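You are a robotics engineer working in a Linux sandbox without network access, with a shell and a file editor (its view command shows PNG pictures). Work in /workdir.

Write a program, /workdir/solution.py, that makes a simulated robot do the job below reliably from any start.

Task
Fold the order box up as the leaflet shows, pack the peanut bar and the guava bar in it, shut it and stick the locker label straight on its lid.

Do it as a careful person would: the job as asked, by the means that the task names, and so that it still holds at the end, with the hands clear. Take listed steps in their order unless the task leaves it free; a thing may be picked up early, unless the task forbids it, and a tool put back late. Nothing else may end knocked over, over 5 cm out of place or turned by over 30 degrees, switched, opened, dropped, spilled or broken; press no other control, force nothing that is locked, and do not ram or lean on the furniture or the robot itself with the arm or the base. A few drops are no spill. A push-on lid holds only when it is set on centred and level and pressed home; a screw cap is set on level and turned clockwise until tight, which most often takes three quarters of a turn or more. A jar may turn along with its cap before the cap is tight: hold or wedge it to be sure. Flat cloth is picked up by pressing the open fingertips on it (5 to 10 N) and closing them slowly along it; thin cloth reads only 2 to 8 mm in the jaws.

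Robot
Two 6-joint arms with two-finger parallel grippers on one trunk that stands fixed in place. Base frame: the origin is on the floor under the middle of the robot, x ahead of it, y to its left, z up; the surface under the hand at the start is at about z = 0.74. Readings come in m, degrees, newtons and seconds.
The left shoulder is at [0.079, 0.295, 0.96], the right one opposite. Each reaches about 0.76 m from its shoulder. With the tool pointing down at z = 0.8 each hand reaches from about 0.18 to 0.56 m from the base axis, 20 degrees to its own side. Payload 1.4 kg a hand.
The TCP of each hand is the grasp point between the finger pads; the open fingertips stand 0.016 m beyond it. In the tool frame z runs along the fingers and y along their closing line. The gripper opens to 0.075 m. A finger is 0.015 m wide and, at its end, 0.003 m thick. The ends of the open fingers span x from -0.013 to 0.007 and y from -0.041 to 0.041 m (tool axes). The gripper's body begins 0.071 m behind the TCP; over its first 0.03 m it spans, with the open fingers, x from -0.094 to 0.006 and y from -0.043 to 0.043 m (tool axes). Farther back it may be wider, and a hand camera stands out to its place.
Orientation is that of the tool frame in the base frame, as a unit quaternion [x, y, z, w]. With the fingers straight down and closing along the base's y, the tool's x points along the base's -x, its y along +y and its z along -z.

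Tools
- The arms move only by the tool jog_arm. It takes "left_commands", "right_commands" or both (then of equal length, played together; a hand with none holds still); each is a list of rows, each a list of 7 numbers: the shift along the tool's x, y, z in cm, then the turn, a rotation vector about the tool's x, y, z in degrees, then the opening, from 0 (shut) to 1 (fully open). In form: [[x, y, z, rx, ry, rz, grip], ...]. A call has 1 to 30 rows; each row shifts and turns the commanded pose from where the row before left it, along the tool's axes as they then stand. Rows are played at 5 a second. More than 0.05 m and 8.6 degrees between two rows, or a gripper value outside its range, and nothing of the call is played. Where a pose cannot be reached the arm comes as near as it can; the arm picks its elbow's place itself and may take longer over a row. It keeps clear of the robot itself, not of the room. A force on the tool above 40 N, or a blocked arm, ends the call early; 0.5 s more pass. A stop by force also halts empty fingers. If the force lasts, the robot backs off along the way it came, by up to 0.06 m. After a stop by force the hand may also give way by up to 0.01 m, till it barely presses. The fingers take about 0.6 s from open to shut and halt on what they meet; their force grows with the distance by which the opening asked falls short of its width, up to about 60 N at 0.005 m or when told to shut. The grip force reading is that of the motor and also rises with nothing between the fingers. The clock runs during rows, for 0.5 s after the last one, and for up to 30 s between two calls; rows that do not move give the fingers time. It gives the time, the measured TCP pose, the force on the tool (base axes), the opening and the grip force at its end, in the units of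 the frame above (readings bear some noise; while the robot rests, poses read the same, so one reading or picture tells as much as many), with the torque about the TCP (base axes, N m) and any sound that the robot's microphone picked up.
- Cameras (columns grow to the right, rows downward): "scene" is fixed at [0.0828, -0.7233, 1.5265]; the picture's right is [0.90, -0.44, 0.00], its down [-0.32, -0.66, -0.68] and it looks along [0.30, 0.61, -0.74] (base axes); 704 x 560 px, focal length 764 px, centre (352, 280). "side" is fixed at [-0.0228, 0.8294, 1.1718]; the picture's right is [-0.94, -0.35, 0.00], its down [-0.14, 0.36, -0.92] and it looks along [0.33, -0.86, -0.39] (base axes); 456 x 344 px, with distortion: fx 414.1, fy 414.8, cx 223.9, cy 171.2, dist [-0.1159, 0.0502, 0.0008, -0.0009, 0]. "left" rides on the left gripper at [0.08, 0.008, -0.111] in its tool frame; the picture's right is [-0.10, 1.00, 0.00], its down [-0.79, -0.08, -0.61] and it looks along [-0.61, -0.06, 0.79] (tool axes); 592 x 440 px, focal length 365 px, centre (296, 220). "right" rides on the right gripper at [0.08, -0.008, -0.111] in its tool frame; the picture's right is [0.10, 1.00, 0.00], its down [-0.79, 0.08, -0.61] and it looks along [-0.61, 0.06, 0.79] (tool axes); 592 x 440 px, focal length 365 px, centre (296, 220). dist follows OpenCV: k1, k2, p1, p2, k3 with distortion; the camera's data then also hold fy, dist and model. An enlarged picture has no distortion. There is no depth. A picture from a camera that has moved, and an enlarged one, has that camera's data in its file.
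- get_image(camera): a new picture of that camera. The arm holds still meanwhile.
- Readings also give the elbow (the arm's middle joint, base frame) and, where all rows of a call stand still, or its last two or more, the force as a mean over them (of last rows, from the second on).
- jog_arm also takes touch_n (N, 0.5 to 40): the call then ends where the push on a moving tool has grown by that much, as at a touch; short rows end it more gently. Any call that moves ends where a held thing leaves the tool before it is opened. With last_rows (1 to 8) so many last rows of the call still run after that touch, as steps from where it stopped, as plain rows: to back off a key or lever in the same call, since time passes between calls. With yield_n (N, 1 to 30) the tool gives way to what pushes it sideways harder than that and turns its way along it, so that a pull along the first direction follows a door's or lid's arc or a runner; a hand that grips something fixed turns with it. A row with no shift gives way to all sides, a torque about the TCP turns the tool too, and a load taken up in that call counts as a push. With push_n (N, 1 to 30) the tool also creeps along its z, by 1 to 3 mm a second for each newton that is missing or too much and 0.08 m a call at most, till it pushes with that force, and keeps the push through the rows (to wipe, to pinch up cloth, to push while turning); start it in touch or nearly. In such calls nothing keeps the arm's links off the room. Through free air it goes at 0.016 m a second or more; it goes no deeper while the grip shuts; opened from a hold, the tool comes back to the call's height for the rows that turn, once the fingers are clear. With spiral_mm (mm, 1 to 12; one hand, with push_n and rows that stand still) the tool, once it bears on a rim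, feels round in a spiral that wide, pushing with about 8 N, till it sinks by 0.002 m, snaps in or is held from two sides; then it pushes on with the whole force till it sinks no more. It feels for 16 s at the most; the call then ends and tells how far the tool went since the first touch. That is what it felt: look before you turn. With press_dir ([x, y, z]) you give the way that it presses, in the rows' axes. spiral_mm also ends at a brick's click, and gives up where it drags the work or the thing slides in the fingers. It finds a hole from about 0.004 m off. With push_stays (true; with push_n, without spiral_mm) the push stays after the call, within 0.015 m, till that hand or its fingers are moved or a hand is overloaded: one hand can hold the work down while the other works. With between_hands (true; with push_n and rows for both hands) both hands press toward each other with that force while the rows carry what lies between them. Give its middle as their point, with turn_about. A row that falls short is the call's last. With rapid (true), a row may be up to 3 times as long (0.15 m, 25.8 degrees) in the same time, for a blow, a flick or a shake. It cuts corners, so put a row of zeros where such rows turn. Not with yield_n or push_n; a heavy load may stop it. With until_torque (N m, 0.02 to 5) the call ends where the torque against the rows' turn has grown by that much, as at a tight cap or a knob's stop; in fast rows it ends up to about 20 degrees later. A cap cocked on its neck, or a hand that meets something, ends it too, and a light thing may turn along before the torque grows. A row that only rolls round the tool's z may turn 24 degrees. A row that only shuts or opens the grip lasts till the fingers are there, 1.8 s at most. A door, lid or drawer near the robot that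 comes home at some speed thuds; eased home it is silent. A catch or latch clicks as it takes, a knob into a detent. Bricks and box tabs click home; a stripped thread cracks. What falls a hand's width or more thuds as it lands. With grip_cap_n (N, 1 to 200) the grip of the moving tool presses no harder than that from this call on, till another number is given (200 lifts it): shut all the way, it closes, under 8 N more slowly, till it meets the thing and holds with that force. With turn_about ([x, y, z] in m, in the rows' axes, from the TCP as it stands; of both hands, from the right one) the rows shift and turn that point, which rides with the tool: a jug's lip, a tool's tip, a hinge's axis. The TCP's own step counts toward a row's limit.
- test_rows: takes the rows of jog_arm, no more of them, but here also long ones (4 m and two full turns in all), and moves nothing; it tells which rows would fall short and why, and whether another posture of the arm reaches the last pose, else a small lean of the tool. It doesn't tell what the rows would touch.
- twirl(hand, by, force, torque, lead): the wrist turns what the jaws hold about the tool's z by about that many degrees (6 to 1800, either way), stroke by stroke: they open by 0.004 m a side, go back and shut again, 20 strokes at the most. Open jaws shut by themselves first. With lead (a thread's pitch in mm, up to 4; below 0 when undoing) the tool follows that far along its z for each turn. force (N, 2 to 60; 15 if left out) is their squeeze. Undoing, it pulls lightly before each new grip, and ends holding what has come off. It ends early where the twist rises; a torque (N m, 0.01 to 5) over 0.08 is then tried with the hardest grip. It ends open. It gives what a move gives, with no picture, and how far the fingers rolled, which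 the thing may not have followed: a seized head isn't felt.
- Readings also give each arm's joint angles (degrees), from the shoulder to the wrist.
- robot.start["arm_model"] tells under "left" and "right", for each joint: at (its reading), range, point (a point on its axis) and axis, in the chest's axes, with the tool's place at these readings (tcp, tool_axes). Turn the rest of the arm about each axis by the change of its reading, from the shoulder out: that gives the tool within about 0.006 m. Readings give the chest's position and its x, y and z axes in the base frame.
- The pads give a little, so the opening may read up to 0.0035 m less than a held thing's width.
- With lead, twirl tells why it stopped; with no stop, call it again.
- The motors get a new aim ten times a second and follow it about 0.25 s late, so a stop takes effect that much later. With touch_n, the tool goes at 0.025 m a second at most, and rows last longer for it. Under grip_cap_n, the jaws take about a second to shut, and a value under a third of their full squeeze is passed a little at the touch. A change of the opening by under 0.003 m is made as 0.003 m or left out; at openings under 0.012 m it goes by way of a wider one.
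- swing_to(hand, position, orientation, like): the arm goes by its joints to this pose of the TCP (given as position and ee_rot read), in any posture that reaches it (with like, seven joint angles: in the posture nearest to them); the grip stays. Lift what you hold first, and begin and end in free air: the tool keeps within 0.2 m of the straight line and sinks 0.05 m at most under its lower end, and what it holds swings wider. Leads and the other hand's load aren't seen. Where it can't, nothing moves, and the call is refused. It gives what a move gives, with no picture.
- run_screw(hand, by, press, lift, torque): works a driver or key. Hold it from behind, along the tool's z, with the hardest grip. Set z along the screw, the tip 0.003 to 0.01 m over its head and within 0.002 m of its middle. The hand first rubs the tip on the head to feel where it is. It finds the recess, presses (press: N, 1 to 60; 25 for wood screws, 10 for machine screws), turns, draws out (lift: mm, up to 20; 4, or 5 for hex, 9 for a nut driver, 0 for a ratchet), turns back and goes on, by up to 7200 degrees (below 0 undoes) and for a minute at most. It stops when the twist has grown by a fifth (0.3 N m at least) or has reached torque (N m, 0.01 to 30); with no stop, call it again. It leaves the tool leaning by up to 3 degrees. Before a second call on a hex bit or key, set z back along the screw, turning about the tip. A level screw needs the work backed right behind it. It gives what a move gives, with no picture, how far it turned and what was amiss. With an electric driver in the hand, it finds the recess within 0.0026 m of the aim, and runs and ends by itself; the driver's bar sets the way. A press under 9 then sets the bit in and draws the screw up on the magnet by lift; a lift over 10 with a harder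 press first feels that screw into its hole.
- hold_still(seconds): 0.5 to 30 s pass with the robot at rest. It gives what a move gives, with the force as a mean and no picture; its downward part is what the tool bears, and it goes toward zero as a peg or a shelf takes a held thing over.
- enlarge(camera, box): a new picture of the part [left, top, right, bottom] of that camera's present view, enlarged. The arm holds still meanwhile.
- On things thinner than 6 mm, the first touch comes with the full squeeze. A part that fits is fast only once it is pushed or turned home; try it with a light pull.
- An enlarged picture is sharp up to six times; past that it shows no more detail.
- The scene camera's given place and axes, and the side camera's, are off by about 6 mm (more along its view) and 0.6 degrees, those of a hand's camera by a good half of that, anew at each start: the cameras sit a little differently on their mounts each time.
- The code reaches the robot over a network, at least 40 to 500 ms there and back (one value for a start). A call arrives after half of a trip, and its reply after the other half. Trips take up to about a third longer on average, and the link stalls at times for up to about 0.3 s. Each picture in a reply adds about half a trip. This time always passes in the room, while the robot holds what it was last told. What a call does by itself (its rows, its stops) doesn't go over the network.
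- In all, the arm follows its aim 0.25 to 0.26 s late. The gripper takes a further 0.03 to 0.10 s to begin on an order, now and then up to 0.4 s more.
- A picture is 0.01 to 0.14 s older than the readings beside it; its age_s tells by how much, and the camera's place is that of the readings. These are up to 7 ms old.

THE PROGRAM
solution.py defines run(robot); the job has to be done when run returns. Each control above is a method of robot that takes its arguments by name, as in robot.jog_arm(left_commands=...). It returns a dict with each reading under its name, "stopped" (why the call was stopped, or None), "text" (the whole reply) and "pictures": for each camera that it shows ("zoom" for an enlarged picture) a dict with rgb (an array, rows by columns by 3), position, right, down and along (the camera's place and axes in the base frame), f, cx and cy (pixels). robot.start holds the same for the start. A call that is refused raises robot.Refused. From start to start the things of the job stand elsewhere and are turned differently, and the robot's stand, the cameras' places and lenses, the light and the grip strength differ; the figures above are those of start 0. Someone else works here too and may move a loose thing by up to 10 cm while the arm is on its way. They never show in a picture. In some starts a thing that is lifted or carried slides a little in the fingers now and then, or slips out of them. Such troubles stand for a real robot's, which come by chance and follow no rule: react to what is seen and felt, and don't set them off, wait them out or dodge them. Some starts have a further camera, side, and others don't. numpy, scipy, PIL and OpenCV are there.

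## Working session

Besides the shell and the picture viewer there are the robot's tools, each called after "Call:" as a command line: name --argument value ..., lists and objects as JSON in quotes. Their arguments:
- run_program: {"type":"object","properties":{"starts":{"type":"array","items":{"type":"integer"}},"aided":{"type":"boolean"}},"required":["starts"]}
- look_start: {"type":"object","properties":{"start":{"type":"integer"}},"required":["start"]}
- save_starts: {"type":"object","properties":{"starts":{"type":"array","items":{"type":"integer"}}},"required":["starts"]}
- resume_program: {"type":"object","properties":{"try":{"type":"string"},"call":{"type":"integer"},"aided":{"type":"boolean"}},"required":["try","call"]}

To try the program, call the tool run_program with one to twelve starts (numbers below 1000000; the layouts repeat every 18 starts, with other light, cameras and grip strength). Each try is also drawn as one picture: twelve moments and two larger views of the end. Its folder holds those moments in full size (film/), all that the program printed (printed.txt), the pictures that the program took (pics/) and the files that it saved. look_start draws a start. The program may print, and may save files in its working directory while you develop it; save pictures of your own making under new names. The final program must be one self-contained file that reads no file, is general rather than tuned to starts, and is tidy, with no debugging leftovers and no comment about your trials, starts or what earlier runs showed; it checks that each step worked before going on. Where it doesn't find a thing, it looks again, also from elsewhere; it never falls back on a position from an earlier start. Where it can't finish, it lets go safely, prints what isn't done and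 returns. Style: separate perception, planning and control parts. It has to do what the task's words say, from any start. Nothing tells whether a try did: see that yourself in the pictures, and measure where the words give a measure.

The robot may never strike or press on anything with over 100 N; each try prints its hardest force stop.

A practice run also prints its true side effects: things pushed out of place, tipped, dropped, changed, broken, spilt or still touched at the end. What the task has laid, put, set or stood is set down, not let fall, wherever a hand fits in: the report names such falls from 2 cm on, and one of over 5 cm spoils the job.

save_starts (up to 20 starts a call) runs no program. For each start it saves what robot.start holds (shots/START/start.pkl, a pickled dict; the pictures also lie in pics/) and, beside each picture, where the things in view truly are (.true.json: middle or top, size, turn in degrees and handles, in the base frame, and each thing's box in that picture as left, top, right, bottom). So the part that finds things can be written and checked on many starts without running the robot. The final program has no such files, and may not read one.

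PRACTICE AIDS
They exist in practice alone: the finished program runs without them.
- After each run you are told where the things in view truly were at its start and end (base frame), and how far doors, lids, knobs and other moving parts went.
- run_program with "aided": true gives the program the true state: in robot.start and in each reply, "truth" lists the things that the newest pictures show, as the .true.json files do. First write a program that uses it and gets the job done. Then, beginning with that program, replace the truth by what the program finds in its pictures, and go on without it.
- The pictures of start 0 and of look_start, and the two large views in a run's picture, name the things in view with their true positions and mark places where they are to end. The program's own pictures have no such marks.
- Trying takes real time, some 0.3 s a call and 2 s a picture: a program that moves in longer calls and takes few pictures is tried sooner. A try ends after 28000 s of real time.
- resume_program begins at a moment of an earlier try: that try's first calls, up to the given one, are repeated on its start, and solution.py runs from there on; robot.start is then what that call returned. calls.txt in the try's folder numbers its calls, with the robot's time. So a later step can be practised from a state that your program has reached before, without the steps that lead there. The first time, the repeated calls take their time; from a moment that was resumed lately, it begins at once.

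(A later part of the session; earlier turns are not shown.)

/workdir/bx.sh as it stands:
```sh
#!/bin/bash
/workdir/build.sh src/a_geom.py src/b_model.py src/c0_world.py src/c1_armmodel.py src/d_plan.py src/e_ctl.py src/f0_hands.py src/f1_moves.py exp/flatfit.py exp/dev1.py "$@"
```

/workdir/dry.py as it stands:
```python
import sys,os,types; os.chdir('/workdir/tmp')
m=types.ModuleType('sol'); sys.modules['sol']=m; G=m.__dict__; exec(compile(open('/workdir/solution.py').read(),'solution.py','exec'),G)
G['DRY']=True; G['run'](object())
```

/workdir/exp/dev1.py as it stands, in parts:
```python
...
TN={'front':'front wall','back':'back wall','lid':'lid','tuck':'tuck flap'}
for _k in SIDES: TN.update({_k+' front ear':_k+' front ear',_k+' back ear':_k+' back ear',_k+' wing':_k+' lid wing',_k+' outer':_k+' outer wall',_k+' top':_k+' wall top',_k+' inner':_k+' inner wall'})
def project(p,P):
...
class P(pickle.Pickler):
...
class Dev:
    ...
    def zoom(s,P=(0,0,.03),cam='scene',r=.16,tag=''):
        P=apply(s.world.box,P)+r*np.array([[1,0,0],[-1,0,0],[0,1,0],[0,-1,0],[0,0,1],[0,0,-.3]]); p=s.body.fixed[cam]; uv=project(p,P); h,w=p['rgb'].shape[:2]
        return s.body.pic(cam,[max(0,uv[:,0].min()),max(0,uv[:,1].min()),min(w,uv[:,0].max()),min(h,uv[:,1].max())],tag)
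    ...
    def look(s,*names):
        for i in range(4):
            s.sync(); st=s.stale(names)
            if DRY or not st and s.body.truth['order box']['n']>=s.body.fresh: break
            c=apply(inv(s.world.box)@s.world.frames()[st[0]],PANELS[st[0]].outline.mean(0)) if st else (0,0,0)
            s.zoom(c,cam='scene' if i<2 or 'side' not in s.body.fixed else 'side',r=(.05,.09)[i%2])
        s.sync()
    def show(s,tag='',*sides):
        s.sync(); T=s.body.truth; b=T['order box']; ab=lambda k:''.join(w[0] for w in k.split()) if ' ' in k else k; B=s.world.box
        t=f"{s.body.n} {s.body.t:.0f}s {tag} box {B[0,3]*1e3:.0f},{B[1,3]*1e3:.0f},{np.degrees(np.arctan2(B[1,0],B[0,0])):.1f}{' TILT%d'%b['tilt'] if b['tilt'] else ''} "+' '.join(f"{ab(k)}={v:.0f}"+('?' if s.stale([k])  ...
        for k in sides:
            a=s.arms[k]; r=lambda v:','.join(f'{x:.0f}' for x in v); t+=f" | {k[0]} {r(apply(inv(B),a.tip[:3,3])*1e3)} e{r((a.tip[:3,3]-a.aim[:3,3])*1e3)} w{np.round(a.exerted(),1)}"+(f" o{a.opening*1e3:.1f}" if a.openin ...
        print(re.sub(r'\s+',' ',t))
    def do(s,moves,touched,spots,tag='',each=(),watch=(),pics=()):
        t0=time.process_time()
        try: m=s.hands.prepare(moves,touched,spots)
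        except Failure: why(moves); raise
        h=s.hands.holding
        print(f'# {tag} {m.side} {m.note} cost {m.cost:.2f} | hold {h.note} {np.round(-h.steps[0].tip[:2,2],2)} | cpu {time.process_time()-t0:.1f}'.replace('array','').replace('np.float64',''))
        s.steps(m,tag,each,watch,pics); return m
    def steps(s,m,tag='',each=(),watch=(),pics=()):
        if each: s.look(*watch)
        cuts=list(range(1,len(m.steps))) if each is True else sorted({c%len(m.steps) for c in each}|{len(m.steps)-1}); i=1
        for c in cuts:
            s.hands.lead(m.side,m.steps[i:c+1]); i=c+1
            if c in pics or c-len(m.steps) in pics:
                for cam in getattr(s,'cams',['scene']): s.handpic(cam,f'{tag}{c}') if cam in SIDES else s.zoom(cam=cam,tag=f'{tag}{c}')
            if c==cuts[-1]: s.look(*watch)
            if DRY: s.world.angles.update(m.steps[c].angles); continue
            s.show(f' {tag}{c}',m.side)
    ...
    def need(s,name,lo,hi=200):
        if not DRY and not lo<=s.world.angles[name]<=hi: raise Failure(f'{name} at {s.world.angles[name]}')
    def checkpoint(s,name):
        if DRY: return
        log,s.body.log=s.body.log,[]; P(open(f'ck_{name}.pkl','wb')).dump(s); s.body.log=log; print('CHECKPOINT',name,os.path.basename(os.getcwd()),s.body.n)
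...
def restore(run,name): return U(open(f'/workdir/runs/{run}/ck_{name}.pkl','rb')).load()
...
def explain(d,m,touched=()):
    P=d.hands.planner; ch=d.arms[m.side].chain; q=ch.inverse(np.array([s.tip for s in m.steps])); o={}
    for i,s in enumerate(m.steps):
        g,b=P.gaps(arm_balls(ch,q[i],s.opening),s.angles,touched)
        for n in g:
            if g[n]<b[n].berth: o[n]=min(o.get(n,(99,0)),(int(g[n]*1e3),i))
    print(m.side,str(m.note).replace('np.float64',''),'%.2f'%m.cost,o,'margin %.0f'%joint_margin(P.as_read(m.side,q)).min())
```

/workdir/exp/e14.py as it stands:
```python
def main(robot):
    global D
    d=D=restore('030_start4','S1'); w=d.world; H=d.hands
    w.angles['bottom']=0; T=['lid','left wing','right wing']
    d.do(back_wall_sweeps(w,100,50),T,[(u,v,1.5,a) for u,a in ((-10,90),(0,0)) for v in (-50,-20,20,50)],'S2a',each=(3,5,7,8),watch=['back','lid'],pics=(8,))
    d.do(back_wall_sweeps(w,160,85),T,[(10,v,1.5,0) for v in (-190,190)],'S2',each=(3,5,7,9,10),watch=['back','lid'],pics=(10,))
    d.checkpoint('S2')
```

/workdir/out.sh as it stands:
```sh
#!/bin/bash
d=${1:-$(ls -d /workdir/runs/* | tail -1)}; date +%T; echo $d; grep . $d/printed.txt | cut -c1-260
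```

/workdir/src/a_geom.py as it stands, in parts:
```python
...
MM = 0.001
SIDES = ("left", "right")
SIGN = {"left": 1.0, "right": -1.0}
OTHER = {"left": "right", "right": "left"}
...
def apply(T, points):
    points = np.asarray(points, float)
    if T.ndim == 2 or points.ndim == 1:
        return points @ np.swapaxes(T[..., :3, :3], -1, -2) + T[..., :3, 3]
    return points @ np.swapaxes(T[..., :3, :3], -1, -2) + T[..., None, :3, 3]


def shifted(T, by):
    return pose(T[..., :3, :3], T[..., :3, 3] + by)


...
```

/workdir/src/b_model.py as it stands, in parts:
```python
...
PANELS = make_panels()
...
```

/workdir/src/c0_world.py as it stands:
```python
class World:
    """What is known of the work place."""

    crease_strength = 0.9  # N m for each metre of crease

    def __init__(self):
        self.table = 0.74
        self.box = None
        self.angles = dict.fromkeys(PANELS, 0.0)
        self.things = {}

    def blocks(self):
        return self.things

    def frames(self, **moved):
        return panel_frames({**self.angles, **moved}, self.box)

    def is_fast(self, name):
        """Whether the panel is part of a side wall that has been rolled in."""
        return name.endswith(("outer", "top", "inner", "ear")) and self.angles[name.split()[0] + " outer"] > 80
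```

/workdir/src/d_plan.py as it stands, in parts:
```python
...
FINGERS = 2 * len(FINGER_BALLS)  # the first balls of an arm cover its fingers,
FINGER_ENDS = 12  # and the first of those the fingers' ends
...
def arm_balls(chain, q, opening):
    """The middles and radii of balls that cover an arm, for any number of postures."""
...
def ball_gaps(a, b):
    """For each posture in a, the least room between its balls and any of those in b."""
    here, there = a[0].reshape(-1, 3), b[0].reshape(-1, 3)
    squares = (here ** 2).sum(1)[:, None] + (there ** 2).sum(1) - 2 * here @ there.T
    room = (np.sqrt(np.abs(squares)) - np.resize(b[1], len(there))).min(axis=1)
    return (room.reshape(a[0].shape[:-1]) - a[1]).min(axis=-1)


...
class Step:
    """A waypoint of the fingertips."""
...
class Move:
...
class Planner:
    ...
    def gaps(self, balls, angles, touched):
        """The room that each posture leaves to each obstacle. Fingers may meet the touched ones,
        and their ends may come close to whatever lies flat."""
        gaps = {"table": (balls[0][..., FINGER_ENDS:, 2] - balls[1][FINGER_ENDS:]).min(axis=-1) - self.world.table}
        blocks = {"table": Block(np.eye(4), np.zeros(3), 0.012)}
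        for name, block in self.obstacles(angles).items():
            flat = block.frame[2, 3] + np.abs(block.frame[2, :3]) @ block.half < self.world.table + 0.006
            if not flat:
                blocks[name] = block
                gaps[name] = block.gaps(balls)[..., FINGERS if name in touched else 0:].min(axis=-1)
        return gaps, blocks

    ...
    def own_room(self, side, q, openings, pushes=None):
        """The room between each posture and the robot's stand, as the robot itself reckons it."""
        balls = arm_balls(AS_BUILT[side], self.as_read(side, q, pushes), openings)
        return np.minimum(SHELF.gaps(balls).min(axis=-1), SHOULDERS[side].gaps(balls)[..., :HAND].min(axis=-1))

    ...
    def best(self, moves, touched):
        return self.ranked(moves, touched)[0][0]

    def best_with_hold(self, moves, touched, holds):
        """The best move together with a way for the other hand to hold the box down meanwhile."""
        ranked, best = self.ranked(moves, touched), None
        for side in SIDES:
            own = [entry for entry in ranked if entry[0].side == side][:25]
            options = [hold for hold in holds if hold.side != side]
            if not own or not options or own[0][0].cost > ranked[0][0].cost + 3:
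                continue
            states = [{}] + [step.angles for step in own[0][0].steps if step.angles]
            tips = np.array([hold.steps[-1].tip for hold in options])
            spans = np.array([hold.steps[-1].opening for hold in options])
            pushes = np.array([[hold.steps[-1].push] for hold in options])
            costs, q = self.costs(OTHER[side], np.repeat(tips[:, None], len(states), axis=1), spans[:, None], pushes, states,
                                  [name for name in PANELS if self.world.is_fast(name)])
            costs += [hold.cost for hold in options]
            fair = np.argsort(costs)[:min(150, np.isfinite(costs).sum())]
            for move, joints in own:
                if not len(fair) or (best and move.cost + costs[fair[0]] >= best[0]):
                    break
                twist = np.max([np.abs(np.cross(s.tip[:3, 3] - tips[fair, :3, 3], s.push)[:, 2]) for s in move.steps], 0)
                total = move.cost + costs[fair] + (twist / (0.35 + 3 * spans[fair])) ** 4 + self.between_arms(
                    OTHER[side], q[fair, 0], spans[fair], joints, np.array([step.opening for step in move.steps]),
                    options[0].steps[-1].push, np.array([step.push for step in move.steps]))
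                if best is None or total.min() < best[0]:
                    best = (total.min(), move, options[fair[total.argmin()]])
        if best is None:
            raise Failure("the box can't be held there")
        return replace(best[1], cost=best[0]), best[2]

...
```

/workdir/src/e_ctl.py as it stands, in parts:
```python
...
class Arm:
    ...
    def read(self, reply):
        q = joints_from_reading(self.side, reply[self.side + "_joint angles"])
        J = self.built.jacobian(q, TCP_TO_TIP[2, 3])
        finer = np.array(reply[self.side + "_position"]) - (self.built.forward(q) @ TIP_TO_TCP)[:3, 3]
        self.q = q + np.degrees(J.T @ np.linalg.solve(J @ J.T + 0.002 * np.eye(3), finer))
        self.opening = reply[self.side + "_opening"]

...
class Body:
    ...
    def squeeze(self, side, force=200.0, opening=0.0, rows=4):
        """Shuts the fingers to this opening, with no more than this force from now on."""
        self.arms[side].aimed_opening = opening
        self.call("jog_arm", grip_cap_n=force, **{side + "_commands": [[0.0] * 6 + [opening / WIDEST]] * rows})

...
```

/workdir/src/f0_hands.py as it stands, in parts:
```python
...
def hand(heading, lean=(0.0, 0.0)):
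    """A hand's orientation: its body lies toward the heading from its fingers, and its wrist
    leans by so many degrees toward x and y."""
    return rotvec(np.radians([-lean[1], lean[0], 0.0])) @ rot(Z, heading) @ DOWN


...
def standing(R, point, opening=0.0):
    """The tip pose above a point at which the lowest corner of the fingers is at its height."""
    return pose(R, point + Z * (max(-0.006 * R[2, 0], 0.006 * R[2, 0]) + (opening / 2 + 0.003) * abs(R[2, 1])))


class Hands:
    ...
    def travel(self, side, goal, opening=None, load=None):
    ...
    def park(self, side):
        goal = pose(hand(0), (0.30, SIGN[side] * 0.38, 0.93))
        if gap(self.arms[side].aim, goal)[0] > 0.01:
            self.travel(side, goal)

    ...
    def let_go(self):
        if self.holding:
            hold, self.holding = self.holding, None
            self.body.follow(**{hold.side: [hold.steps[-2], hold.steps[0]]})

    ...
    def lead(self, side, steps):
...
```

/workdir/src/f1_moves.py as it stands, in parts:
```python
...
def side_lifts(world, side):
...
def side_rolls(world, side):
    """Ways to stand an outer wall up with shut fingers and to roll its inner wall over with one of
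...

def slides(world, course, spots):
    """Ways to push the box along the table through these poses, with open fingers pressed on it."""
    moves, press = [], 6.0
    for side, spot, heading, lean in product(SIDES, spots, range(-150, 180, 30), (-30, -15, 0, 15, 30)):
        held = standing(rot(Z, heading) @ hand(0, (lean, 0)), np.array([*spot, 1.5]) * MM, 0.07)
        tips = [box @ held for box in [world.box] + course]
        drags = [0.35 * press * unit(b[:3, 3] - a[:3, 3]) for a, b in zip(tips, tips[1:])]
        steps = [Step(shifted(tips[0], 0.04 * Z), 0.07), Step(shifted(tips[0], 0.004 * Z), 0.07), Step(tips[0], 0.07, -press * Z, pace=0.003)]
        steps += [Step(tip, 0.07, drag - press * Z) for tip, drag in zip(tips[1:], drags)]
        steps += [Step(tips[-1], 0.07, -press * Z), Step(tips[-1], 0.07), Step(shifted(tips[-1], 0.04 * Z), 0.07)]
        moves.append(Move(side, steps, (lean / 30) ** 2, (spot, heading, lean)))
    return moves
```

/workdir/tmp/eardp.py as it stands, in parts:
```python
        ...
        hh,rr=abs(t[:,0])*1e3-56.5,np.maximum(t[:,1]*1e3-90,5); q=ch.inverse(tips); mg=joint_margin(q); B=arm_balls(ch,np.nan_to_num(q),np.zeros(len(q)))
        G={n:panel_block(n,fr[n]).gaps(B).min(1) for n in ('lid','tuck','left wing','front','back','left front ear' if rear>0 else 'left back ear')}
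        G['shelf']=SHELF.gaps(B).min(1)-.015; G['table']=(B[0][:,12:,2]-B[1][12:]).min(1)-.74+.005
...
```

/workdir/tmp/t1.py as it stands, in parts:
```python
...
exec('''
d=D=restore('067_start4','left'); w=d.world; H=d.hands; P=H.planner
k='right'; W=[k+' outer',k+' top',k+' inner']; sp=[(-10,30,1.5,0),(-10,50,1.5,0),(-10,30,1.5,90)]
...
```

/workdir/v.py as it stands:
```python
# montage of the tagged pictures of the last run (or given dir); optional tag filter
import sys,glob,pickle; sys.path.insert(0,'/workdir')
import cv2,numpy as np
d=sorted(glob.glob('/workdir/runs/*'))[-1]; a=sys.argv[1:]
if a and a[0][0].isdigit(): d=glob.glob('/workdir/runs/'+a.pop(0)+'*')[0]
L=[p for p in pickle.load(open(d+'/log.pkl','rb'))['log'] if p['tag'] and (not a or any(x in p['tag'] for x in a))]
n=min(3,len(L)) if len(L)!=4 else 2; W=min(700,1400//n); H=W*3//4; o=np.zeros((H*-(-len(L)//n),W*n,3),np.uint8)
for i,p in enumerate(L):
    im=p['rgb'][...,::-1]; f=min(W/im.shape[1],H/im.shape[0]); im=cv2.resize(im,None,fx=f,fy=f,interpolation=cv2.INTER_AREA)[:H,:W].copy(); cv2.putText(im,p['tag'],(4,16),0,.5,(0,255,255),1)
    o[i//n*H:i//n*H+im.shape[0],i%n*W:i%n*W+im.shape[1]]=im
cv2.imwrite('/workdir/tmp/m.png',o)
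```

```bash
cd /workdir && python3 - <<'E'
s=open('src/d_plan.py').read()
s=s.replace('''spans[:, None], pushes, states,
                                  [name for name in PANELS if self.world.is_fast(name)])''','''spans[:, None], pushes, states, ())''')
open('src/d_plan.py','w').write(s)
s=open('src/f1_moves.py').read()
s=s.replace('''def slides(''','''def wall_hold(world, side):
    """Holds the box by a side wall, or by the ends of both its ears: the fingers pinch them and slide
    down to the bottom, which also draws the front and back walls upright."""
    R = world.box[:3, :3] @ hand(0, (-26, 0))

    def at(height, opening, press=0.0, **more):
        return Step(standing(R, apply(world.box, np.array([4, SIGN[side] * 89.5, height]) * MM)), opening * MM, -press * Z, **more)

    return Move(side, [at(78, 30), at(20, 30, exact=True), at(20, 0), at(12, 0, 5, pace=0.002), at(1.5, 0, 8, pace=0.002), at(1.5, 0, 18)])


def top_press(world, side):
    R = world.box[:3, :3] @ hand(-90 * SIGN[side], (-10, 0))
    tip = standing(R, apply(world.box, [-0.012, SIGN[side] * 0.087, 0.0596]))
    above = Step(shifted(tip, 0.025 * Z))
    return Move(side, [above, Step(shifted(tip, 0.006 * Z), exact=True), Step(tip, pace=0.003), Step(tip, 0.0, -16 * Z, dwell=1.0), Step(tip), above])


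def slides(''')
open('src/f1_moves.py','w').write(s)
s=open('exp/dev1.py').read()
s=s.replace("    def steps(s,m,","""    def go(s,m,tag='',each=(),watch=(),pics=(),touched=None):
        if isinstance(m,list): m=s.hands.planner.best(m,watch if touched is None else touched)
        explain(s,m,watch if touched is None else touched); s.hands.travel(m.side,m.steps[0].tip,m.steps[0].opening); s.steps(m,tag,each,watch,pics); return m
    def steps(s,m,""")
s=s.replace("""    print(m.side,str(m.note)""","""    a=d.arms[OTHER[m.side]]; g=ball_gaps(arm_balls(ch,q,np.array([s.opening for s in m.steps])),arm_balls(a.chain,a.true_joints,a.opening))
    if g.min()<.035: o['ARM']=(int(g.min()*1e3),int(g.argmin()))
    g=P.own_room(m.side,q,np.array([s.opening for s in m.steps]),np.array([s.push for s in m.steps]))
    if g.min()<.02: o['OWN']=(int(g.min()*1e3),int(g.argmin()))
    print(m.side,str(m.note)""")
open('exp/dev1.py','w').write(s)
E
cat > exp/e29.py <<'E'
def main(robot):
    global D
    d=D=restore('067_start4','left'); w=d.world; H=d.hands; d.quiet=1
    h=wall_hold(w,'left'); h.steps=[h.steps[0],h.steps[1],replace(h.steps[4],opening=.02,push=0*Z,pace=.004),replace(h.steps[4],push=0*Z),h.steps[5]]; d.go(h,'hold',touched=['left '+x for x in ('outer','top','inner','front ear','back ear')]); H.holding=h
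    k='right'; W=[k+' outer',k+' top',k+' inner']; T=W+[k+' front ear',k+' back ear']
    d.go(side_lifts(w,k),'lift',watch=W); d.need(W[0],8)
    d.go(side_rolls(w,k),'roll',(10,14),T); d.need(W[2],85)
    H.holding=None; H.lead('left',[h.steps[3],replace(h.steps[3],opening=.03),h.steps[0]]); H.park('left')
    d.go(top_press(w,k),'top',(),T)
    for k in SIDES: H.park(k)
    d.look('front','back','lid','tuck','left wing','right wing'); d.show('end'); d.zoom(P=(0,0,.08),tag='end',r=.2); d.checkpoint('tray')
E
./bx.sh exp/e29.py && python3 dry.py
```

```text
left None 0.00 {'lid': (1, 2), 'tuck': (2, 0), 'left wing': (1, 3), 'OWN': (1, 4)} margin 37
right (1, 0) 0.81 {'right wing': (6, 16)} margin 40
right (1, 24, -10) 0.36 {'tuck': (11, 15), 'ARM': (5, 12)} margin 27
right None 0.00 {} margin 35
199 515s end box 353,33,1.5 front=88 back=90 lid=-2 tuck=1 lw=-1 ri=82?
```

Call:
resume_program --try "067_start4" --call 175 --aided true

```text
start 4: the program ran to its end; ended at 527 s after 5 calls; force stops 0; side effects: ob box left side is still touched; ob box left inner is still touched; picture: runs/069_start4/film.png
truly, at the start (base frame, m): order box middle [0.365, 0.065, 0.741], turned -96.0 degrees; peanut bar middle [0.58, 0.353, 0.748], turned 123.0 degrees; order box inside top [0.369, 0.064, 0.743], turned -96.0 degrees; guava bar middle [0.319, 0.309, 0.748], turned 105.0 degrees; locker label middle [0.524, -0.265, 0.815], turned -123.0 degrees; order box right front ear middle [0.269, -0.04, 0.741], turned to -0.0 degrees (shut 90.0, open 0.0); order box right outer wall middle [0.352, -0.057, 0.741], turned to -0.0 degrees (shut 90.0, open 0.0); order box right wall top middle [0.348, -0.089, 0.741], turned to 0.0 degrees (shut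 90.0, open 0.0); order box right inner wall middle [0.345, -0.121, 0.741], turned to 0.0 degrees (shut 90.0, open 0.0); order box front wall middle [0.281, 0.074, 0.741], turned to 0.0 degrees (shut 90.0, open 0.0); order box left front ear middle [0.294, 0.188, 0.741], turned to -0.0 degrees (shut 90.0, open 0.0); order box left inner wall middle [0.386, 0.25, 0.741], turned to 0.0 degrees (shut 90.0, open 0.0); order box left wall top middle [0.382, 0.219, 0.741], turned to 0.0 degrees (shut 90.0, open 0.0); order box left outer wall middle [0.379, 0.186, 0.741], turned to -0.0 degrees (shut 90.0, open 0.0); order box right back ear middle [0.436, -0.059, 0.741], turned to 0.0 degrees (shut 90.0, open 0.0); order box back wall middle [0.45, 0.055, 0.741], turned to -0.0 degrees (shut 90.0, open 0.0)
truly, at the end (base frame, m): order box middle [0.354, 0.033, 0.742], turned -89.0 degrees; peanut bar middle [0.58, 0.353, 0.748], turned 123.0 degrees; order box inside top [0.358, 0.033, 0.743], turned -89.0 degrees; guava bar middle [0.319, 0.309, 0.748], turned 105.0 degrees; locker label middle [0.524, -0.265, 0.815], turned -123.0 degrees; order box left outer wall middle [0.352, 0.126, 0.771], turned to 89.9 degrees (shut 90.0, open 0.0); order box left inner wall middle [0.352, 0.12, 0.771], turned to 89.6 degrees (shut 90.0, open 0.0); order box left front ear middle [0.32, 0.122, 0.77], turned to 89.5 degrees (shut 90.0, open 0.0); order box left wall top middle [0.352, 0.123, 0.799], turned to 91.0 degrees (shut 90.0, open 0.0); order box front wall middle [0.297, 0.032, 0.77], turned to 87.9 degrees (shut 90.0, open 0.0); order box back wall middle [0.411, 0.034, 0.771], turned to 90.4 degrees (shut 90.0, open 0.0); order box left lid wing middle [0.409,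 0.138, 0.855], turned to -1.1 degrees (shut 90.0, open 0.0); order box lid middle [0.411, 0.034, 0.855], turned to -1.4 degrees (shut 90.0, open 0.0); order box right front ear middle [0.323, -0.057, 0.77], turned to 90.5 degrees (shut 90.0, open 0.0); order box right back ear middle [0.387, -0.056, 0.769], turned to 90.4 degrees (shut 90.0, open 0.0); order box tuck flap middle [0.412, 0.034, 0.935], turned to 1.3 degrees (shut 90.0, open 0.0)
truly, parts that move: order box right front ear turns from 90 (shut) to 0 (open) degrees: -0 at the start, -0 to 90.5 on the way, 90.5 at the end; order box right outer wall turns from 90 (shut) to 0 (open) degrees: -0 at the start, -0 to -0 on the way, -0 at the end; order box right wall top turns from 90 (shut) to 0 (open) degrees: 0 at the start, 0 to 0 on the way, 0 at the end; order box right inner wall turns from 90 (shut) to 0 (open) degrees: 0 at the start, 0 to 0 on the way, 0 at the end; order box front wall turns from 90 (shut) to 0 (open) degrees: 0 at the start, 0 to 87.9 on the way, 87.9 at the end; order box left front ear turns from 90 (shut) to 0 (open) degrees: -0 at the start, -0 to 89.5 on the way, 89.5 at the end; order box left inner wall turns from 90 (shut) to 0 (open) degrees: 0 at the start, 0 to 89.6 on the way, 89.6 at the end; order box left wall top turns from 90 (shut) to 0 (open) degrees: 0 at the start, 0 to 91 on the way, 91 at the end
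```

```bash
cd /workdir && ./out.sh; python3 v.py
```

```text
08:40:04
/workdir/runs/069_start4
left None 0.00 {'lid': (1, 2), 'tuck': (2, 0), 'left wing': (1, 3), 'OWN': (1, 4)} margin 37
  >> 179 left hand out of reach, approached as far as the arm can: row 9 (row 9: the arm would meet the robot's body; short by 0.017 m and 3.0 degrees)
EXC Failure('a move ended early: out of reach') [('main', 1400), ('go', 1327), ('steps', 1332), ('lead', 843), ('follow', 679), ('_play', 710)]Traceback (most recent call last):
  File "/workdir/v.py", line 7, in <module>
    n=min(3,len(L)) if len(L)!=4 else 2; W=min(700,1400//n); H=W*3//4; o=np.zeros((H*-(-len(L)//n),W*n,3),np.uint8)
                                                   ~~~~^^~
ZeroDivisionError: integer division or modulo by zero
```

```bash
cd /workdir && python3 - <<'E'
s=open('src/f1_moves.py').read()
a=s.index('def top_press('); b=s.index('def slides(')
s=s[:a]+'''def top_hold(world, side):
    """Open fingers press the top of a side wall home, and hold the box by it."""
    R = world.box[:3, :3] @ hand(-90 * SIGN[side], (0, 18 * SIGN[side]))
    tip = standing(R, apply(world.box, [-0.008, SIGN[side] * 0.0845, 0.0596]))
    return Move(side, [Step(shifted(tip, 0.025 * Z), 0.045), Step(shifted(tip, 0.006 * Z), 0.045, exact=True),
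                       Step(tip, 0.045, pace=0.003), Step(tip, 0.045, -18 * Z)])


'''+s[b:]
s=s.replace("(0, 18 * SIGN[side]))\n    tip = standing(R, apply(world.box, [-0.008, SIGN[side] * 0.0845","(0, 4 * SIGN[side]))\n    tip = standing(R, apply(world.box, [-0.008, SIGN[side] * 0.088")
open('src/f1_moves.py','w').write(s)
E
cat > exp/e29.py <<'E'
def main(robot):
    global D
    d=D=restore('067_start4','left'); w=d.world; H=d.hands; d.quiet=1; S=lambda k:[k+' '+x for x in ('outer','top','inner','front ear','back ear')]
    H.holding=d.go(top_hold(w,'left'),'hold',touched=S('left'))
    k='right'; T=S(k); W=T[:3]
    d.go(side_lifts(w,k),'lift',watch=W); d.need(W[0],8)
    d.go(side_rolls(w,k),'roll',(10,14),T); d.need(W[2],85)
    H.let_go(); H.park('left')
    H.holding=d.go(top_hold(w,k),'top',(),T); H.let_go()
    for k in SIDES: H.park(k)
    d.look('front','back','lid','tuck','left wing','right wing'); d.show('end'); d.zoom(P=(0,0,.08),tag='end',r=.2); d.checkpoint('tray')
E
./bx.sh exp/e29.py && python3 dry.py
```

```text
left None 0.00 {'tuck': (-5, 2)} margin 39
right (1, 0) 0.81 {'right wing': (6, 16)} margin 40
right (1, 24, -10) 0.36 {'tuck': (11, 15), 'ARM': (-12, 11)} margin 27
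right None 0.00 {'tuck': (-5, 2)} margin 27
198 515s end box 353,33,1.5 front=88 back=90 lid=-2 tuck=1 lw=-1 ri=82?
```

```bash
cd /workdir && python3 - <<'E'
s=open('src/f1_moves.py').read()
s=s.replace("hand(-90 * SIGN[side], (0, 4 * SIGN[side]))","hand(90 * SIGN[side], (0, 0))").replace("[-0.008, SIGN[side] * 0.088","[-0.022, SIGN[side] * 0.087").replace("0.025 * Z), 0.045), Step(shifted(tip, 0.006 * Z), 0.045, exact=True),\n                       Step(tip, 0.045, pace=0.003), Step(tip, 0.045,","0.025 * Z), 0.04), Step(shifted(tip, 0.006 * Z), 0.04, exact=True),\n                       Step(tip, 0.04, pace=0.003), Step(tip, 0.04,")
open('src/f1_moves.py','w').write(s)
E
./bx.sh exp/e29.py && python3 dry.py
```

```text
left None 0.00 {'tuck': (-4, 2), 'front': (11, 2)} margin -7
right (1, 0) 0.81 {'right wing': (6, 16)} margin 40
right (1, 24, -10) 0.36 {'tuck': (11, 15), 'ARM': (-6, 12)} margin 27
right None 0.00 {'tuck': (-5, 2), 'front': (11, 2)} margin -7
199 515s end box 353,33,1.5 front=88 back=90 lid=-2 tuck=1 lw=-1 ri=82?
```

```bash
cd /workdir && python3 - <<'E'
s=open('src/d_plan.py').read()
s=s.replace("pushes, states, ())","pushes, states, None)")
s=s.replace("[..., FINGERS if name in touched else 0:]","[..., FINGER_ENDS if touched is None else FINGERS * (name in touched):]")
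open('src/d_plan.py','w').write(s)
s=open('src/f1_moves.py').read()
a=s.index('def top_hold('); b=s.index('def slides(')
s=s[:a]+'''def top_press(world, side):
    R = world.box[:3, :3] @ hand(-90 * SIGN[side], (-10, 0))
    tip = standing(R, apply(world.box, [-0.012, SIGN[side] * 0.087, 0.0596]))
    above = Step(shifted(tip, 0.025 * Z))
    return Move(side, [above, Step(shifted(tip, 0.006 * Z), exact=True), Step(tip, pace=0.003), Step(tip, 0.0, -16 * Z, dwell=1.0), Step(tip), above])


'''+s[b:]
open('src/f1_moves.py','w').write(s)
E
cat > exp/e29.py <<'E'
def main(robot):
    global D
    d=D=restore('067_start4','left'); w=d.world; H=d.hands; d.quiet=1; S=lambda k:[k+' '+x for x in ('outer','top','inner','front ear','back ear')]
    k='right'; T=S(k); W=T[:3]; sp=[(-15,50,1.5),(-15,70,1.5),(5,70,1.5)]
    d.do(side_lifts(w,k),W,sp,'lift',watch=W); d.need(W[0],8)
    d.do(side_rolls(w,k),T,sp,'roll',(10,14),T); d.need(W[2],85); explain(d,H.holding); print(H.holding.steps[-1].tip[:3,:3])
    H.let_go(); H.park('left')
    d.go(top_press(w,k),'top',(),T)
    for k in SIDES: H.park(k)
    d.look('front','back','lid','tuck','left wing','right wing'); d.show('end'); d.zoom(P=(0,0,.08),tag='end',r=.2); d.checkpoint('tray')
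E
./bx.sh exp/e29.py && python3 dry.py
```

```text
# lift right (1, 0) cost 1.34 | hold (-15, 50, 1.5) [-0.24  0.24] | cpu 0.8
# roll right (1, 24, -10) cost 8.91 | hold (-15, 50, 1.5) [-0.41  0.41] | cpu 1.0
left (-15, 50, 1.5) 0.43 {'front': (-9, 2), 'left front ear': (4, 2), 'left outer': (8, 1), 'left top': (2, 2), 'left inner': (1, 2)} margin 23
[[ 0.0904  0.9096  0.4056]
 [ 0.9096  0.0904 -0.4056]
 [-0.4056  0.4056 -0.8192]]
right None 0.00 {} margin 35
201 515s end box 353,33,1.5 front=88 back=90 lid=-2 tuck=1 lw=-1 ri=82?
```

```bash
cd /workdir && sed -i 's/sp=\[(-15,50,1.5),(-15,70,1.5),(5,70,1.5)\]/sp=[(-10,88,59.6),(10,88,59.6)]/' exp/e29.py && ./bx.sh exp/e29.py && python3 dry.py
```

```text
# lift right (1, 0) cost 0.97 | hold (10, 88, 59.6) [-0.24  0.24] | cpu 0.7
# roll right (1, 24, -10) cost 0.51 | hold (-10, 88, 59.6) [-0.34  0.  ] | cpu 0.6
left (-10, 88, 59.6) 0.15 {'left front ear': (3, 2), 'left outer': (4, 2), 'left top': (1, 2), 'left inner': (3, 2)} margin 22
[[-0.4698 -0.8138  0.342 ]
 [-0.866   0.5    -0.    ]
 [-0.171  -0.2962 -0.9397]]
right None 0.00 {} margin 35
202 515s end box 353,33,1.5 front=88 back=90 lid=-2 tuck=1 lw=-1 ri=82?
```

Call:
resume_program --try "067_start4" --call 175 --aided true

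```text
start 4: the program ran to its end; ended at 591 s after 26 calls; force stops 0; side effects: ob box left roll is still touched; picture: runs/070_start4/film.png
truly, at the start (base frame, m): order box middle [0.365, 0.065, 0.741], turned -96.0 degrees; peanut bar middle [0.58, 0.353, 0.748], turned 123.0 degrees; order box inside top [0.369, 0.064, 0.743], turned -96.0 degrees; guava bar middle [0.319, 0.309, 0.748], turned 105.0 degrees; locker label middle [0.524, -0.265, 0.815], turned -123.0 degrees; order box right front ear middle [0.269, -0.04, 0.741], turned to -0.0 degrees (shut 90.0, open 0.0); order box right outer wall middle [0.352, -0.057, 0.741], turned to -0.0 degrees (shut 90.0, open 0.0); order box right wall top middle [0.348, -0.089, 0.741], turned to 0.0 degrees (shut 90.0, open 0.0); order box right inner wall middle [0.345, -0.121, 0.741], turned to 0.0 degrees (shut 90.0, open 0.0); order box front wall middle [0.281, 0.074, 0.741], turned to 0.0 degrees (shut 90.0, open 0.0); order box left front ear middle [0.294, 0.188, 0.741], turned to -0.0 degrees (shut 90.0, open 0.0); order box left inner wall middle [0.386, 0.25, 0.741], turned to 0.0 degrees (shut 90.0, open 0.0); order box left wall top middle [0.382, 0.219, 0.741], turned to 0.0 degrees (shut 90.0, open 0.0); order box left outer wall middle [0.379, 0.186, 0.741], turned to -0.0 degrees (shut 90.0, open 0.0); order box right back ear middle [0.436, -0.059, 0.741], turned to 0.0 degrees (shut 90.0, open 0.0); order box back wall middle [0.45, 0.055, 0.741], turned to -0.0 degrees (shut 90.0, open 0.0)
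truly, at the end (base frame, m): order box middle [0.354, 0.036, 0.741], turned -89.0 degrees; peanut bar middle [0.58, 0.353, 0.748], turned 123.0 degrees; order box inside top [0.358, 0.036, 0.743], turned -89.0 degrees; guava bar middle [0.319, 0.309, 0.748], turned 105.0 degrees; locker label middle [0.524, -0.265, 0.815], turned -123.0 degrees; order box left wall top middle [0.352, 0.125, 0.799], turned to 94.2 degrees (shut 90.0, open 0.0); order box right inner wall middle [0.356, -0.063, 0.799], turned to 60.6 degrees (shut 90.0, open 0.0); order box left front ear middle [0.319, 0.125, 0.77], turned to 90.0 degrees (shut 90.0, open 0.0); order box left inner wall middle [0.352, 0.122, 0.77], turned to 85.4 degrees (shut 90.0, open 0.0); order box left outer wall middle [0.352, 0.129, 0.771], turned to 90.4 degrees (shut 90.0, open 0.0); order box right wall top middle [0.356, -0.092, 0.791], turned to 56.8 degrees (shut 90.0, open 0.0); order box right front ear middle [0.323, -0.055, 0.77], turned to 89.3 degrees (shut 90.0, open 0.0); order box right outer wall middle [0.356, -0.075, 0.765], turned to 52.0 degrees (shut 90.0, open 0.0); order box right back ear middle [0.387, -0.054, 0.769], turned to 89.1 degrees (shut 90.0, open 0.0); order box right lid wing middle [0.413, -0.066, 0.855], turned to 0.1 degrees (shut 90.0, open 0.0); order box left lid wing middle [0.409, 0.14, 0.855], turned to -1.1 degrees (shut 90.0, open 0.0)
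truly, parts that move: order box right front ear turns from 90 (shut) to 0 (open) degrees: -0 at the start, -0 to 90.6 on the way, 89.3 at the end; order box right outer wall turns from 90 (shut) to 0 (open) degrees: -0 at the start, -0 to 90.4 on the way, 52 at the end; order box right wall top turns from 90 (shut) to 0 (open) degrees: 0 at the start, -0.2 to 96.3 on the way, 56.8 at the end; order box right inner wall turns from 90 (shut) to 0 (open) degrees: 0 at the start, 0 to 110.4 on the way, 60.6 at the end; order box front wall turns from 90 (shut) to 0 (open) degrees: 0 at the start, 0 to 88 on the way, 88 at the end; order box left front ear turns from 90 (shut) to 0 (open) degrees: -0 at the start, -0 to 90.1 on the way, 90 at the end; order box left inner wall turns from 90 (shut) to 0 (open) degrees: 0 at the start, 0 to 88.5 on the way, 85.4 at the end; order box left wall top turns from 90 (shut) to 0 (open) degrees: 0 at the start, 0 to 95 on the way, 94.2 at the end
```

```bash
cd /workdir && ./out.sh; python3 v.py
```

```text
08:42:49
/workdir/runs/070_start4
# lift right (1, 0) cost 0.97 | hold (10, 88, 59.6) [-0.24  0.24] | cpu 0.5
183 544s lift21 box 353,34,1.3 front=88 back=90 lid=-2 tuck=1? lw=-1 rfe=90? rbe=90? ro=23 rt=1 ri=1 | r 1,-200,79 e1,-1,3 w[-0.4 0.7 -1.4] o54.5
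# roll right (1, 24, -10) cost 0.51 | hold (-10, 88, 59.6) [-0.34  0.  ] | cpu 0.5
195 579s roll10 box 353,33,1.0 front=88 back=91 lid=-1? tuck=1? lw=-1 lt=95 li=85 rt=96 ri=22 | r -9,-79,47 e1,0,-0 w[-0.2 2.7 -3.1] o32.2
  >> 196 stopped in row 12 (right hand): the held thing left the tool; the commanded pose is now the measured one
198 584s roll14 box 353,34,1.5 front=88 back=91 lid=-1? tuck=1? lw=-1 lt=95 li=86 rt=74 ri=98 | r -10,-87,6 e0,-0,-0 w[ 0.1 0.1 -1.1] o18.6
201 591s roll18 box 354,36,1.2 front=88 back=91 lid=-1? tuck=1? lw=-1 lt=94 li=85 rfe=89 rbe=89 ro=55 rt=57 ri=61 | r -12,-90,67 e-1,3,2 w[ 0.8 -0.8 -0.9] o34.5
EXC Failure('right inner at 60.6') [('main', 1402), ('need', 1343)]Traceback (most recent call last):
  File "/workdir/v.py", line 7, in <module>
    n=min(3,len(L)) if len(L)!=4 else 2; W=min(700,1400//n); H=W*3//4; o=np.zeros((H*-(-len(L)//n),W*n,3),np.uint8)
                                                   ~~~~^^~
ZeroDivisionError: integer division or modulo by zero
```

```bash
cd /workdir && cat > exp/e29.py <<'E'
def main(robot):
    global D
    d=D=restore('067_start4','left'); w=d.world; H=d.hands; d.quiet=1; S=lambda k:[k+' '+x for x in ('outer','top','inner','front ear','back ear')]
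    k='right'; T=S(k); W=T[:3]; sp=[(-10,88,59.6)]
    d.do(side_lifts(w,k),W,sp,'lift',watch=W); d.need(W[0],8)
    m=d.do([replace(m,steps=m.steps[:-4]) for m in side_rolls(w,k)],T,sp,'roll',(),W); d.last=m.steps[-1]; d.checkpoint('near')
    s=d.last; out=SIGN[k]*w.box[:3,1]
    H.lead(k,[replace(s,tip=shifted(s.tip,.009*Z))]); d.look(*W); d.show('up',k)
    d.body.squeeze(k,6); d.look(*W); d.show('pinch',k)
    H.lead(k,[Step(shifted(s.tip,.009*Z+.004*out),0.,-5*Z),Step(shifted(s.tip,.004*out),0.,-12*Z,pace=.002)]); d.look(*W); d.show('slide',k)
    H.lead(k,[Step(shifted(s.tip,.004*out),0.),Step(shifted(s.tip,.004*out),.035),Step(shifted(s.tip,.004*out+.07*Z),.035)]); d.look(*W); d.show('off',k); d.need(W[2],85)
    H.let_go(); H.park('left')
    d.go(top_press(w,k),'top',(),T)
    for k in SIDES: H.park(k)
    d.look('front','back','lid','tuck','left wing','right wing'); d.show('end'); d.zoom(P=(0,0,.08),tag='end',r=.2); d.checkpoint('tray')
E
./bx.sh exp/e29.py && python3 dry.py | grep -v "box 3"
```

```text
# lift right (1, 0) cost 0.97 | hold (-10, 88, 59.6) [-0.34  0.  ] | cpu 0.5
# roll right (1, 24, -10) cost 0.51 | hold (-10, 88, 59.6) [-0.24  0.24] | cpu 0.4
right None 0.00 {} margin 35
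```

Call:
resume_program --try "067_start4" --call 175 --aided true

```text
start 4: the program ran to its end; ended at 617 s after 37 calls; force stops 0; side effects: none; picture: runs/071_start4/film.png
truly, at the start (base frame, m): order box middle [0.365, 0.065, 0.741], turned -96.0 degrees; peanut bar middle [0.58, 0.353, 0.748], turned 123.0 degrees; order box inside top [0.369, 0.064, 0.743], turned -96.0 degrees; guava bar middle [0.319, 0.309, 0.748], turned 105.0 degrees; locker label middle [0.524, -0.265, 0.815], turned -123.0 degrees; order box right front ear middle [0.269, -0.04, 0.741], turned to -0.0 degrees (shut 90.0, open 0.0); order box right outer wall middle [0.352, -0.057, 0.741], turned to -0.0 degrees (shut 90.0, open 0.0); order box right wall top middle [0.348, -0.089, 0.741], turned to 0.0 degrees (shut 90.0, open 0.0); order box right inner wall middle [0.345, -0.121, 0.741], turned to 0.0 degrees (shut 90.0, open 0.0); order box front wall middle [0.281, 0.074, 0.741], turned to 0.0 degrees (shut 90.0, open 0.0); order box left front ear middle [0.294, 0.188, 0.741], turned to -0.0 degrees (shut 90.0, open 0.0); order box left inner wall middle [0.386, 0.25, 0.741], turned to 0.0 degrees (shut 90.0, open 0.0); order box left wall top middle [0.382, 0.219, 0.741], turned to 0.0 degrees (shut 90.0, open 0.0); order box left outer wall middle [0.379, 0.186, 0.741], turned to -0.0 degrees (shut 90.0, open 0.0); order box right back ear middle [0.436, -0.059, 0.741], turned to 0.0 degrees (shut 90.0, open 0.0); order box back wall middle [0.45, 0.055, 0.741], turned to -0.0 degrees (shut 90.0, open 0.0)
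truly, at the end (base frame, m): order box middle [0.354, 0.033, 0.741], turned -89.0 degrees; peanut bar middle [0.58, 0.353, 0.748], turned 123.0 degrees; order box inside top [0.358, 0.033, 0.743], turned -89.0 degrees; guava bar middle [0.319, 0.309, 0.748], turned 105.0 degrees; locker label middle [0.524, -0.265, 0.815], turned -123.0 degrees; order box left lid wing middle [0.409, 0.137, 0.855], turned to -1.1 degrees (shut 90.0, open 0.0); order box left wall top middle [0.352, 0.123, 0.799], turned to 93.3 degrees (shut 90.0, open 0.0); order box left outer wall middle [0.351, 0.126, 0.771], turned to 89.5 degrees (shut 90.0, open 0.0); order box left front ear middle [0.32, 0.122, 0.769], turned to 89.5 degrees (shut 90.0, open 0.0); order box left inner wall middle [0.352, 0.119, 0.771], turned to 86.0 degrees (shut 90.0, open 0.0); label feeder middle [0.575, -0.298, 0.777], turned -123.0 degrees; order box right lid wing middle [0.413, -0.069, 0.855], turned to 0.1 degrees (shut 90.0, open 0.0); order box right wall top middle [0.356, -0.057, 0.799], turned to 90.8 degrees (shut 90.0, open 0.0); order box tuck flap middle [0.411, 0.034, 0.935], turned to 1.3 degrees (shut 90.0, open 0.0); order box right front ear middle [0.324, -0.058, 0.769], turned to 89.5 degrees (shut 90.0, open 0.0); order box right outer wall middle [0.356, -0.061, 0.771], turned to 89.5 degrees (shut 90.0, open 0.0)
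truly, parts that move: order box right front ear turns from 90 (shut) to 0 (open) degrees: -0 at the start, -0 to 90.5 on the way, 89.5 at the end; order box right outer wall turns from 90 (shut) to 0 (open) degrees: -0 at the start, -0 to 90.4 on the way, 89.5 at the end; order box right wall top turns from 90 (shut) to 0 (open) degrees: 0 at the start, -0.2 to 98.5 on the way, 90.8 at the end; order box right inner wall turns from 90 (shut) to 0 (open) degrees: 0 at the start, 0 to 107.1 on the way, 88.4 at the end; order box front wall turns from 90 (shut) to 0 (open) degrees: 0 at the start, 0 to 89.4 on the way, 89.4 at the end; order box left front ear turns from 90 (shut) to 0 (open) degrees: -0 at the start, -0 to 90.2 on the way, 89.5 at the end; order box left inner wall turns from 90 (shut) to 0 (open) degrees: 0 at the start, 0 to 88.5 on the way, 86 at the end; order box left wall top turns from 90 (shut) to 0 (open) degrees: 0 at the start, 0 to 95 on the way, 93.3 at the end
```

```bash
cd /workdir && ./out.sh; python3 v.py
```

```text
08:45:12
/workdir/runs/071_start4
# lift right (1, 0) cost 0.97 | hold (-10, 88, 59.6) [-0.34  0.  ] | cpu 0.3
183 544s lift21 box 353,34,1.3 front=88 back=91? lid=-1 tuck=1? lw=-1 lt=95 li=85 rfe=90? rbe=90? ro=23 rt=1 ri=1 | r 1,-200,79 e1,-0,3 w[-0.2 0.6 -1.3] o54.5
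# roll right (1, 24, -10) cost 0.52 | hold (-10, 88, 59.6) [-0.24  0.24] | cpu 0.3
  >> 192 stopped in row 11 (right hand): the held thing left the tool; the commanded pose is now the measured one
194 582s roll14 box 353,35,1.5 front=88 back=91 lid=-1? tuck=1? lw=-1 lt=94 li=86 rt=71 ri=104 | r -10,-87,6 e0,0,0 w[ 0.3 0.2 -1.3] o18.2
CHECKPOINT near 071_start4 194
195 584s up box 353,35,1.5 front=88 back=91 lid=-1? tuck=1? lw=-1 lt=94 li=86 rt=71 ri=104 | r -10,-86,13 e0,1,1 w[ 0.1 1.4 -0.2] o18.2
196 586s pinch box 353,35,1.5 front=88 back=91 lid=-1? tuck=1? lw=-1 lt=94 li=86 rt=69 ri=107 | r -11,-88,14 e0,-1,1 w[ 0.1 1.8 -0.6] o12.4
197 589s slide box 353,34,1.2 front=88 back=91 lid=-1? tuck=1? lw=-1 lt=94 li=86 rt=80 ri=101 | r -13,-91,5 e-3,-1,1 w[ 0.7 -0. -13.5] o8.7
198 592s off box 353,34,1.2 front=88 back=91 lid=-1? tuck=1? lw=-1 lt=94 li=86 rt=80 ri=99 | r -6,-92,76 e4,-1,2 w[-0.2 0.2 -0.8] o35.0
right None 0.00 {} margin 35
  >> 204 heard: click, click
206 610s top5 box 354,33,1.2 front=89 back=90 lid=-1 tuck=1 lw=-1? lt=93 li=86? | r -13,-85,86 e0,1,1 w[-0. -0.2 -0.5]
211 615s end box 354,33,1.5 front=89 back=91 lid=-1? tuck=1 lw=-1 lt=93 li=86
CHECKPOINT tray 071_start4 212
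```

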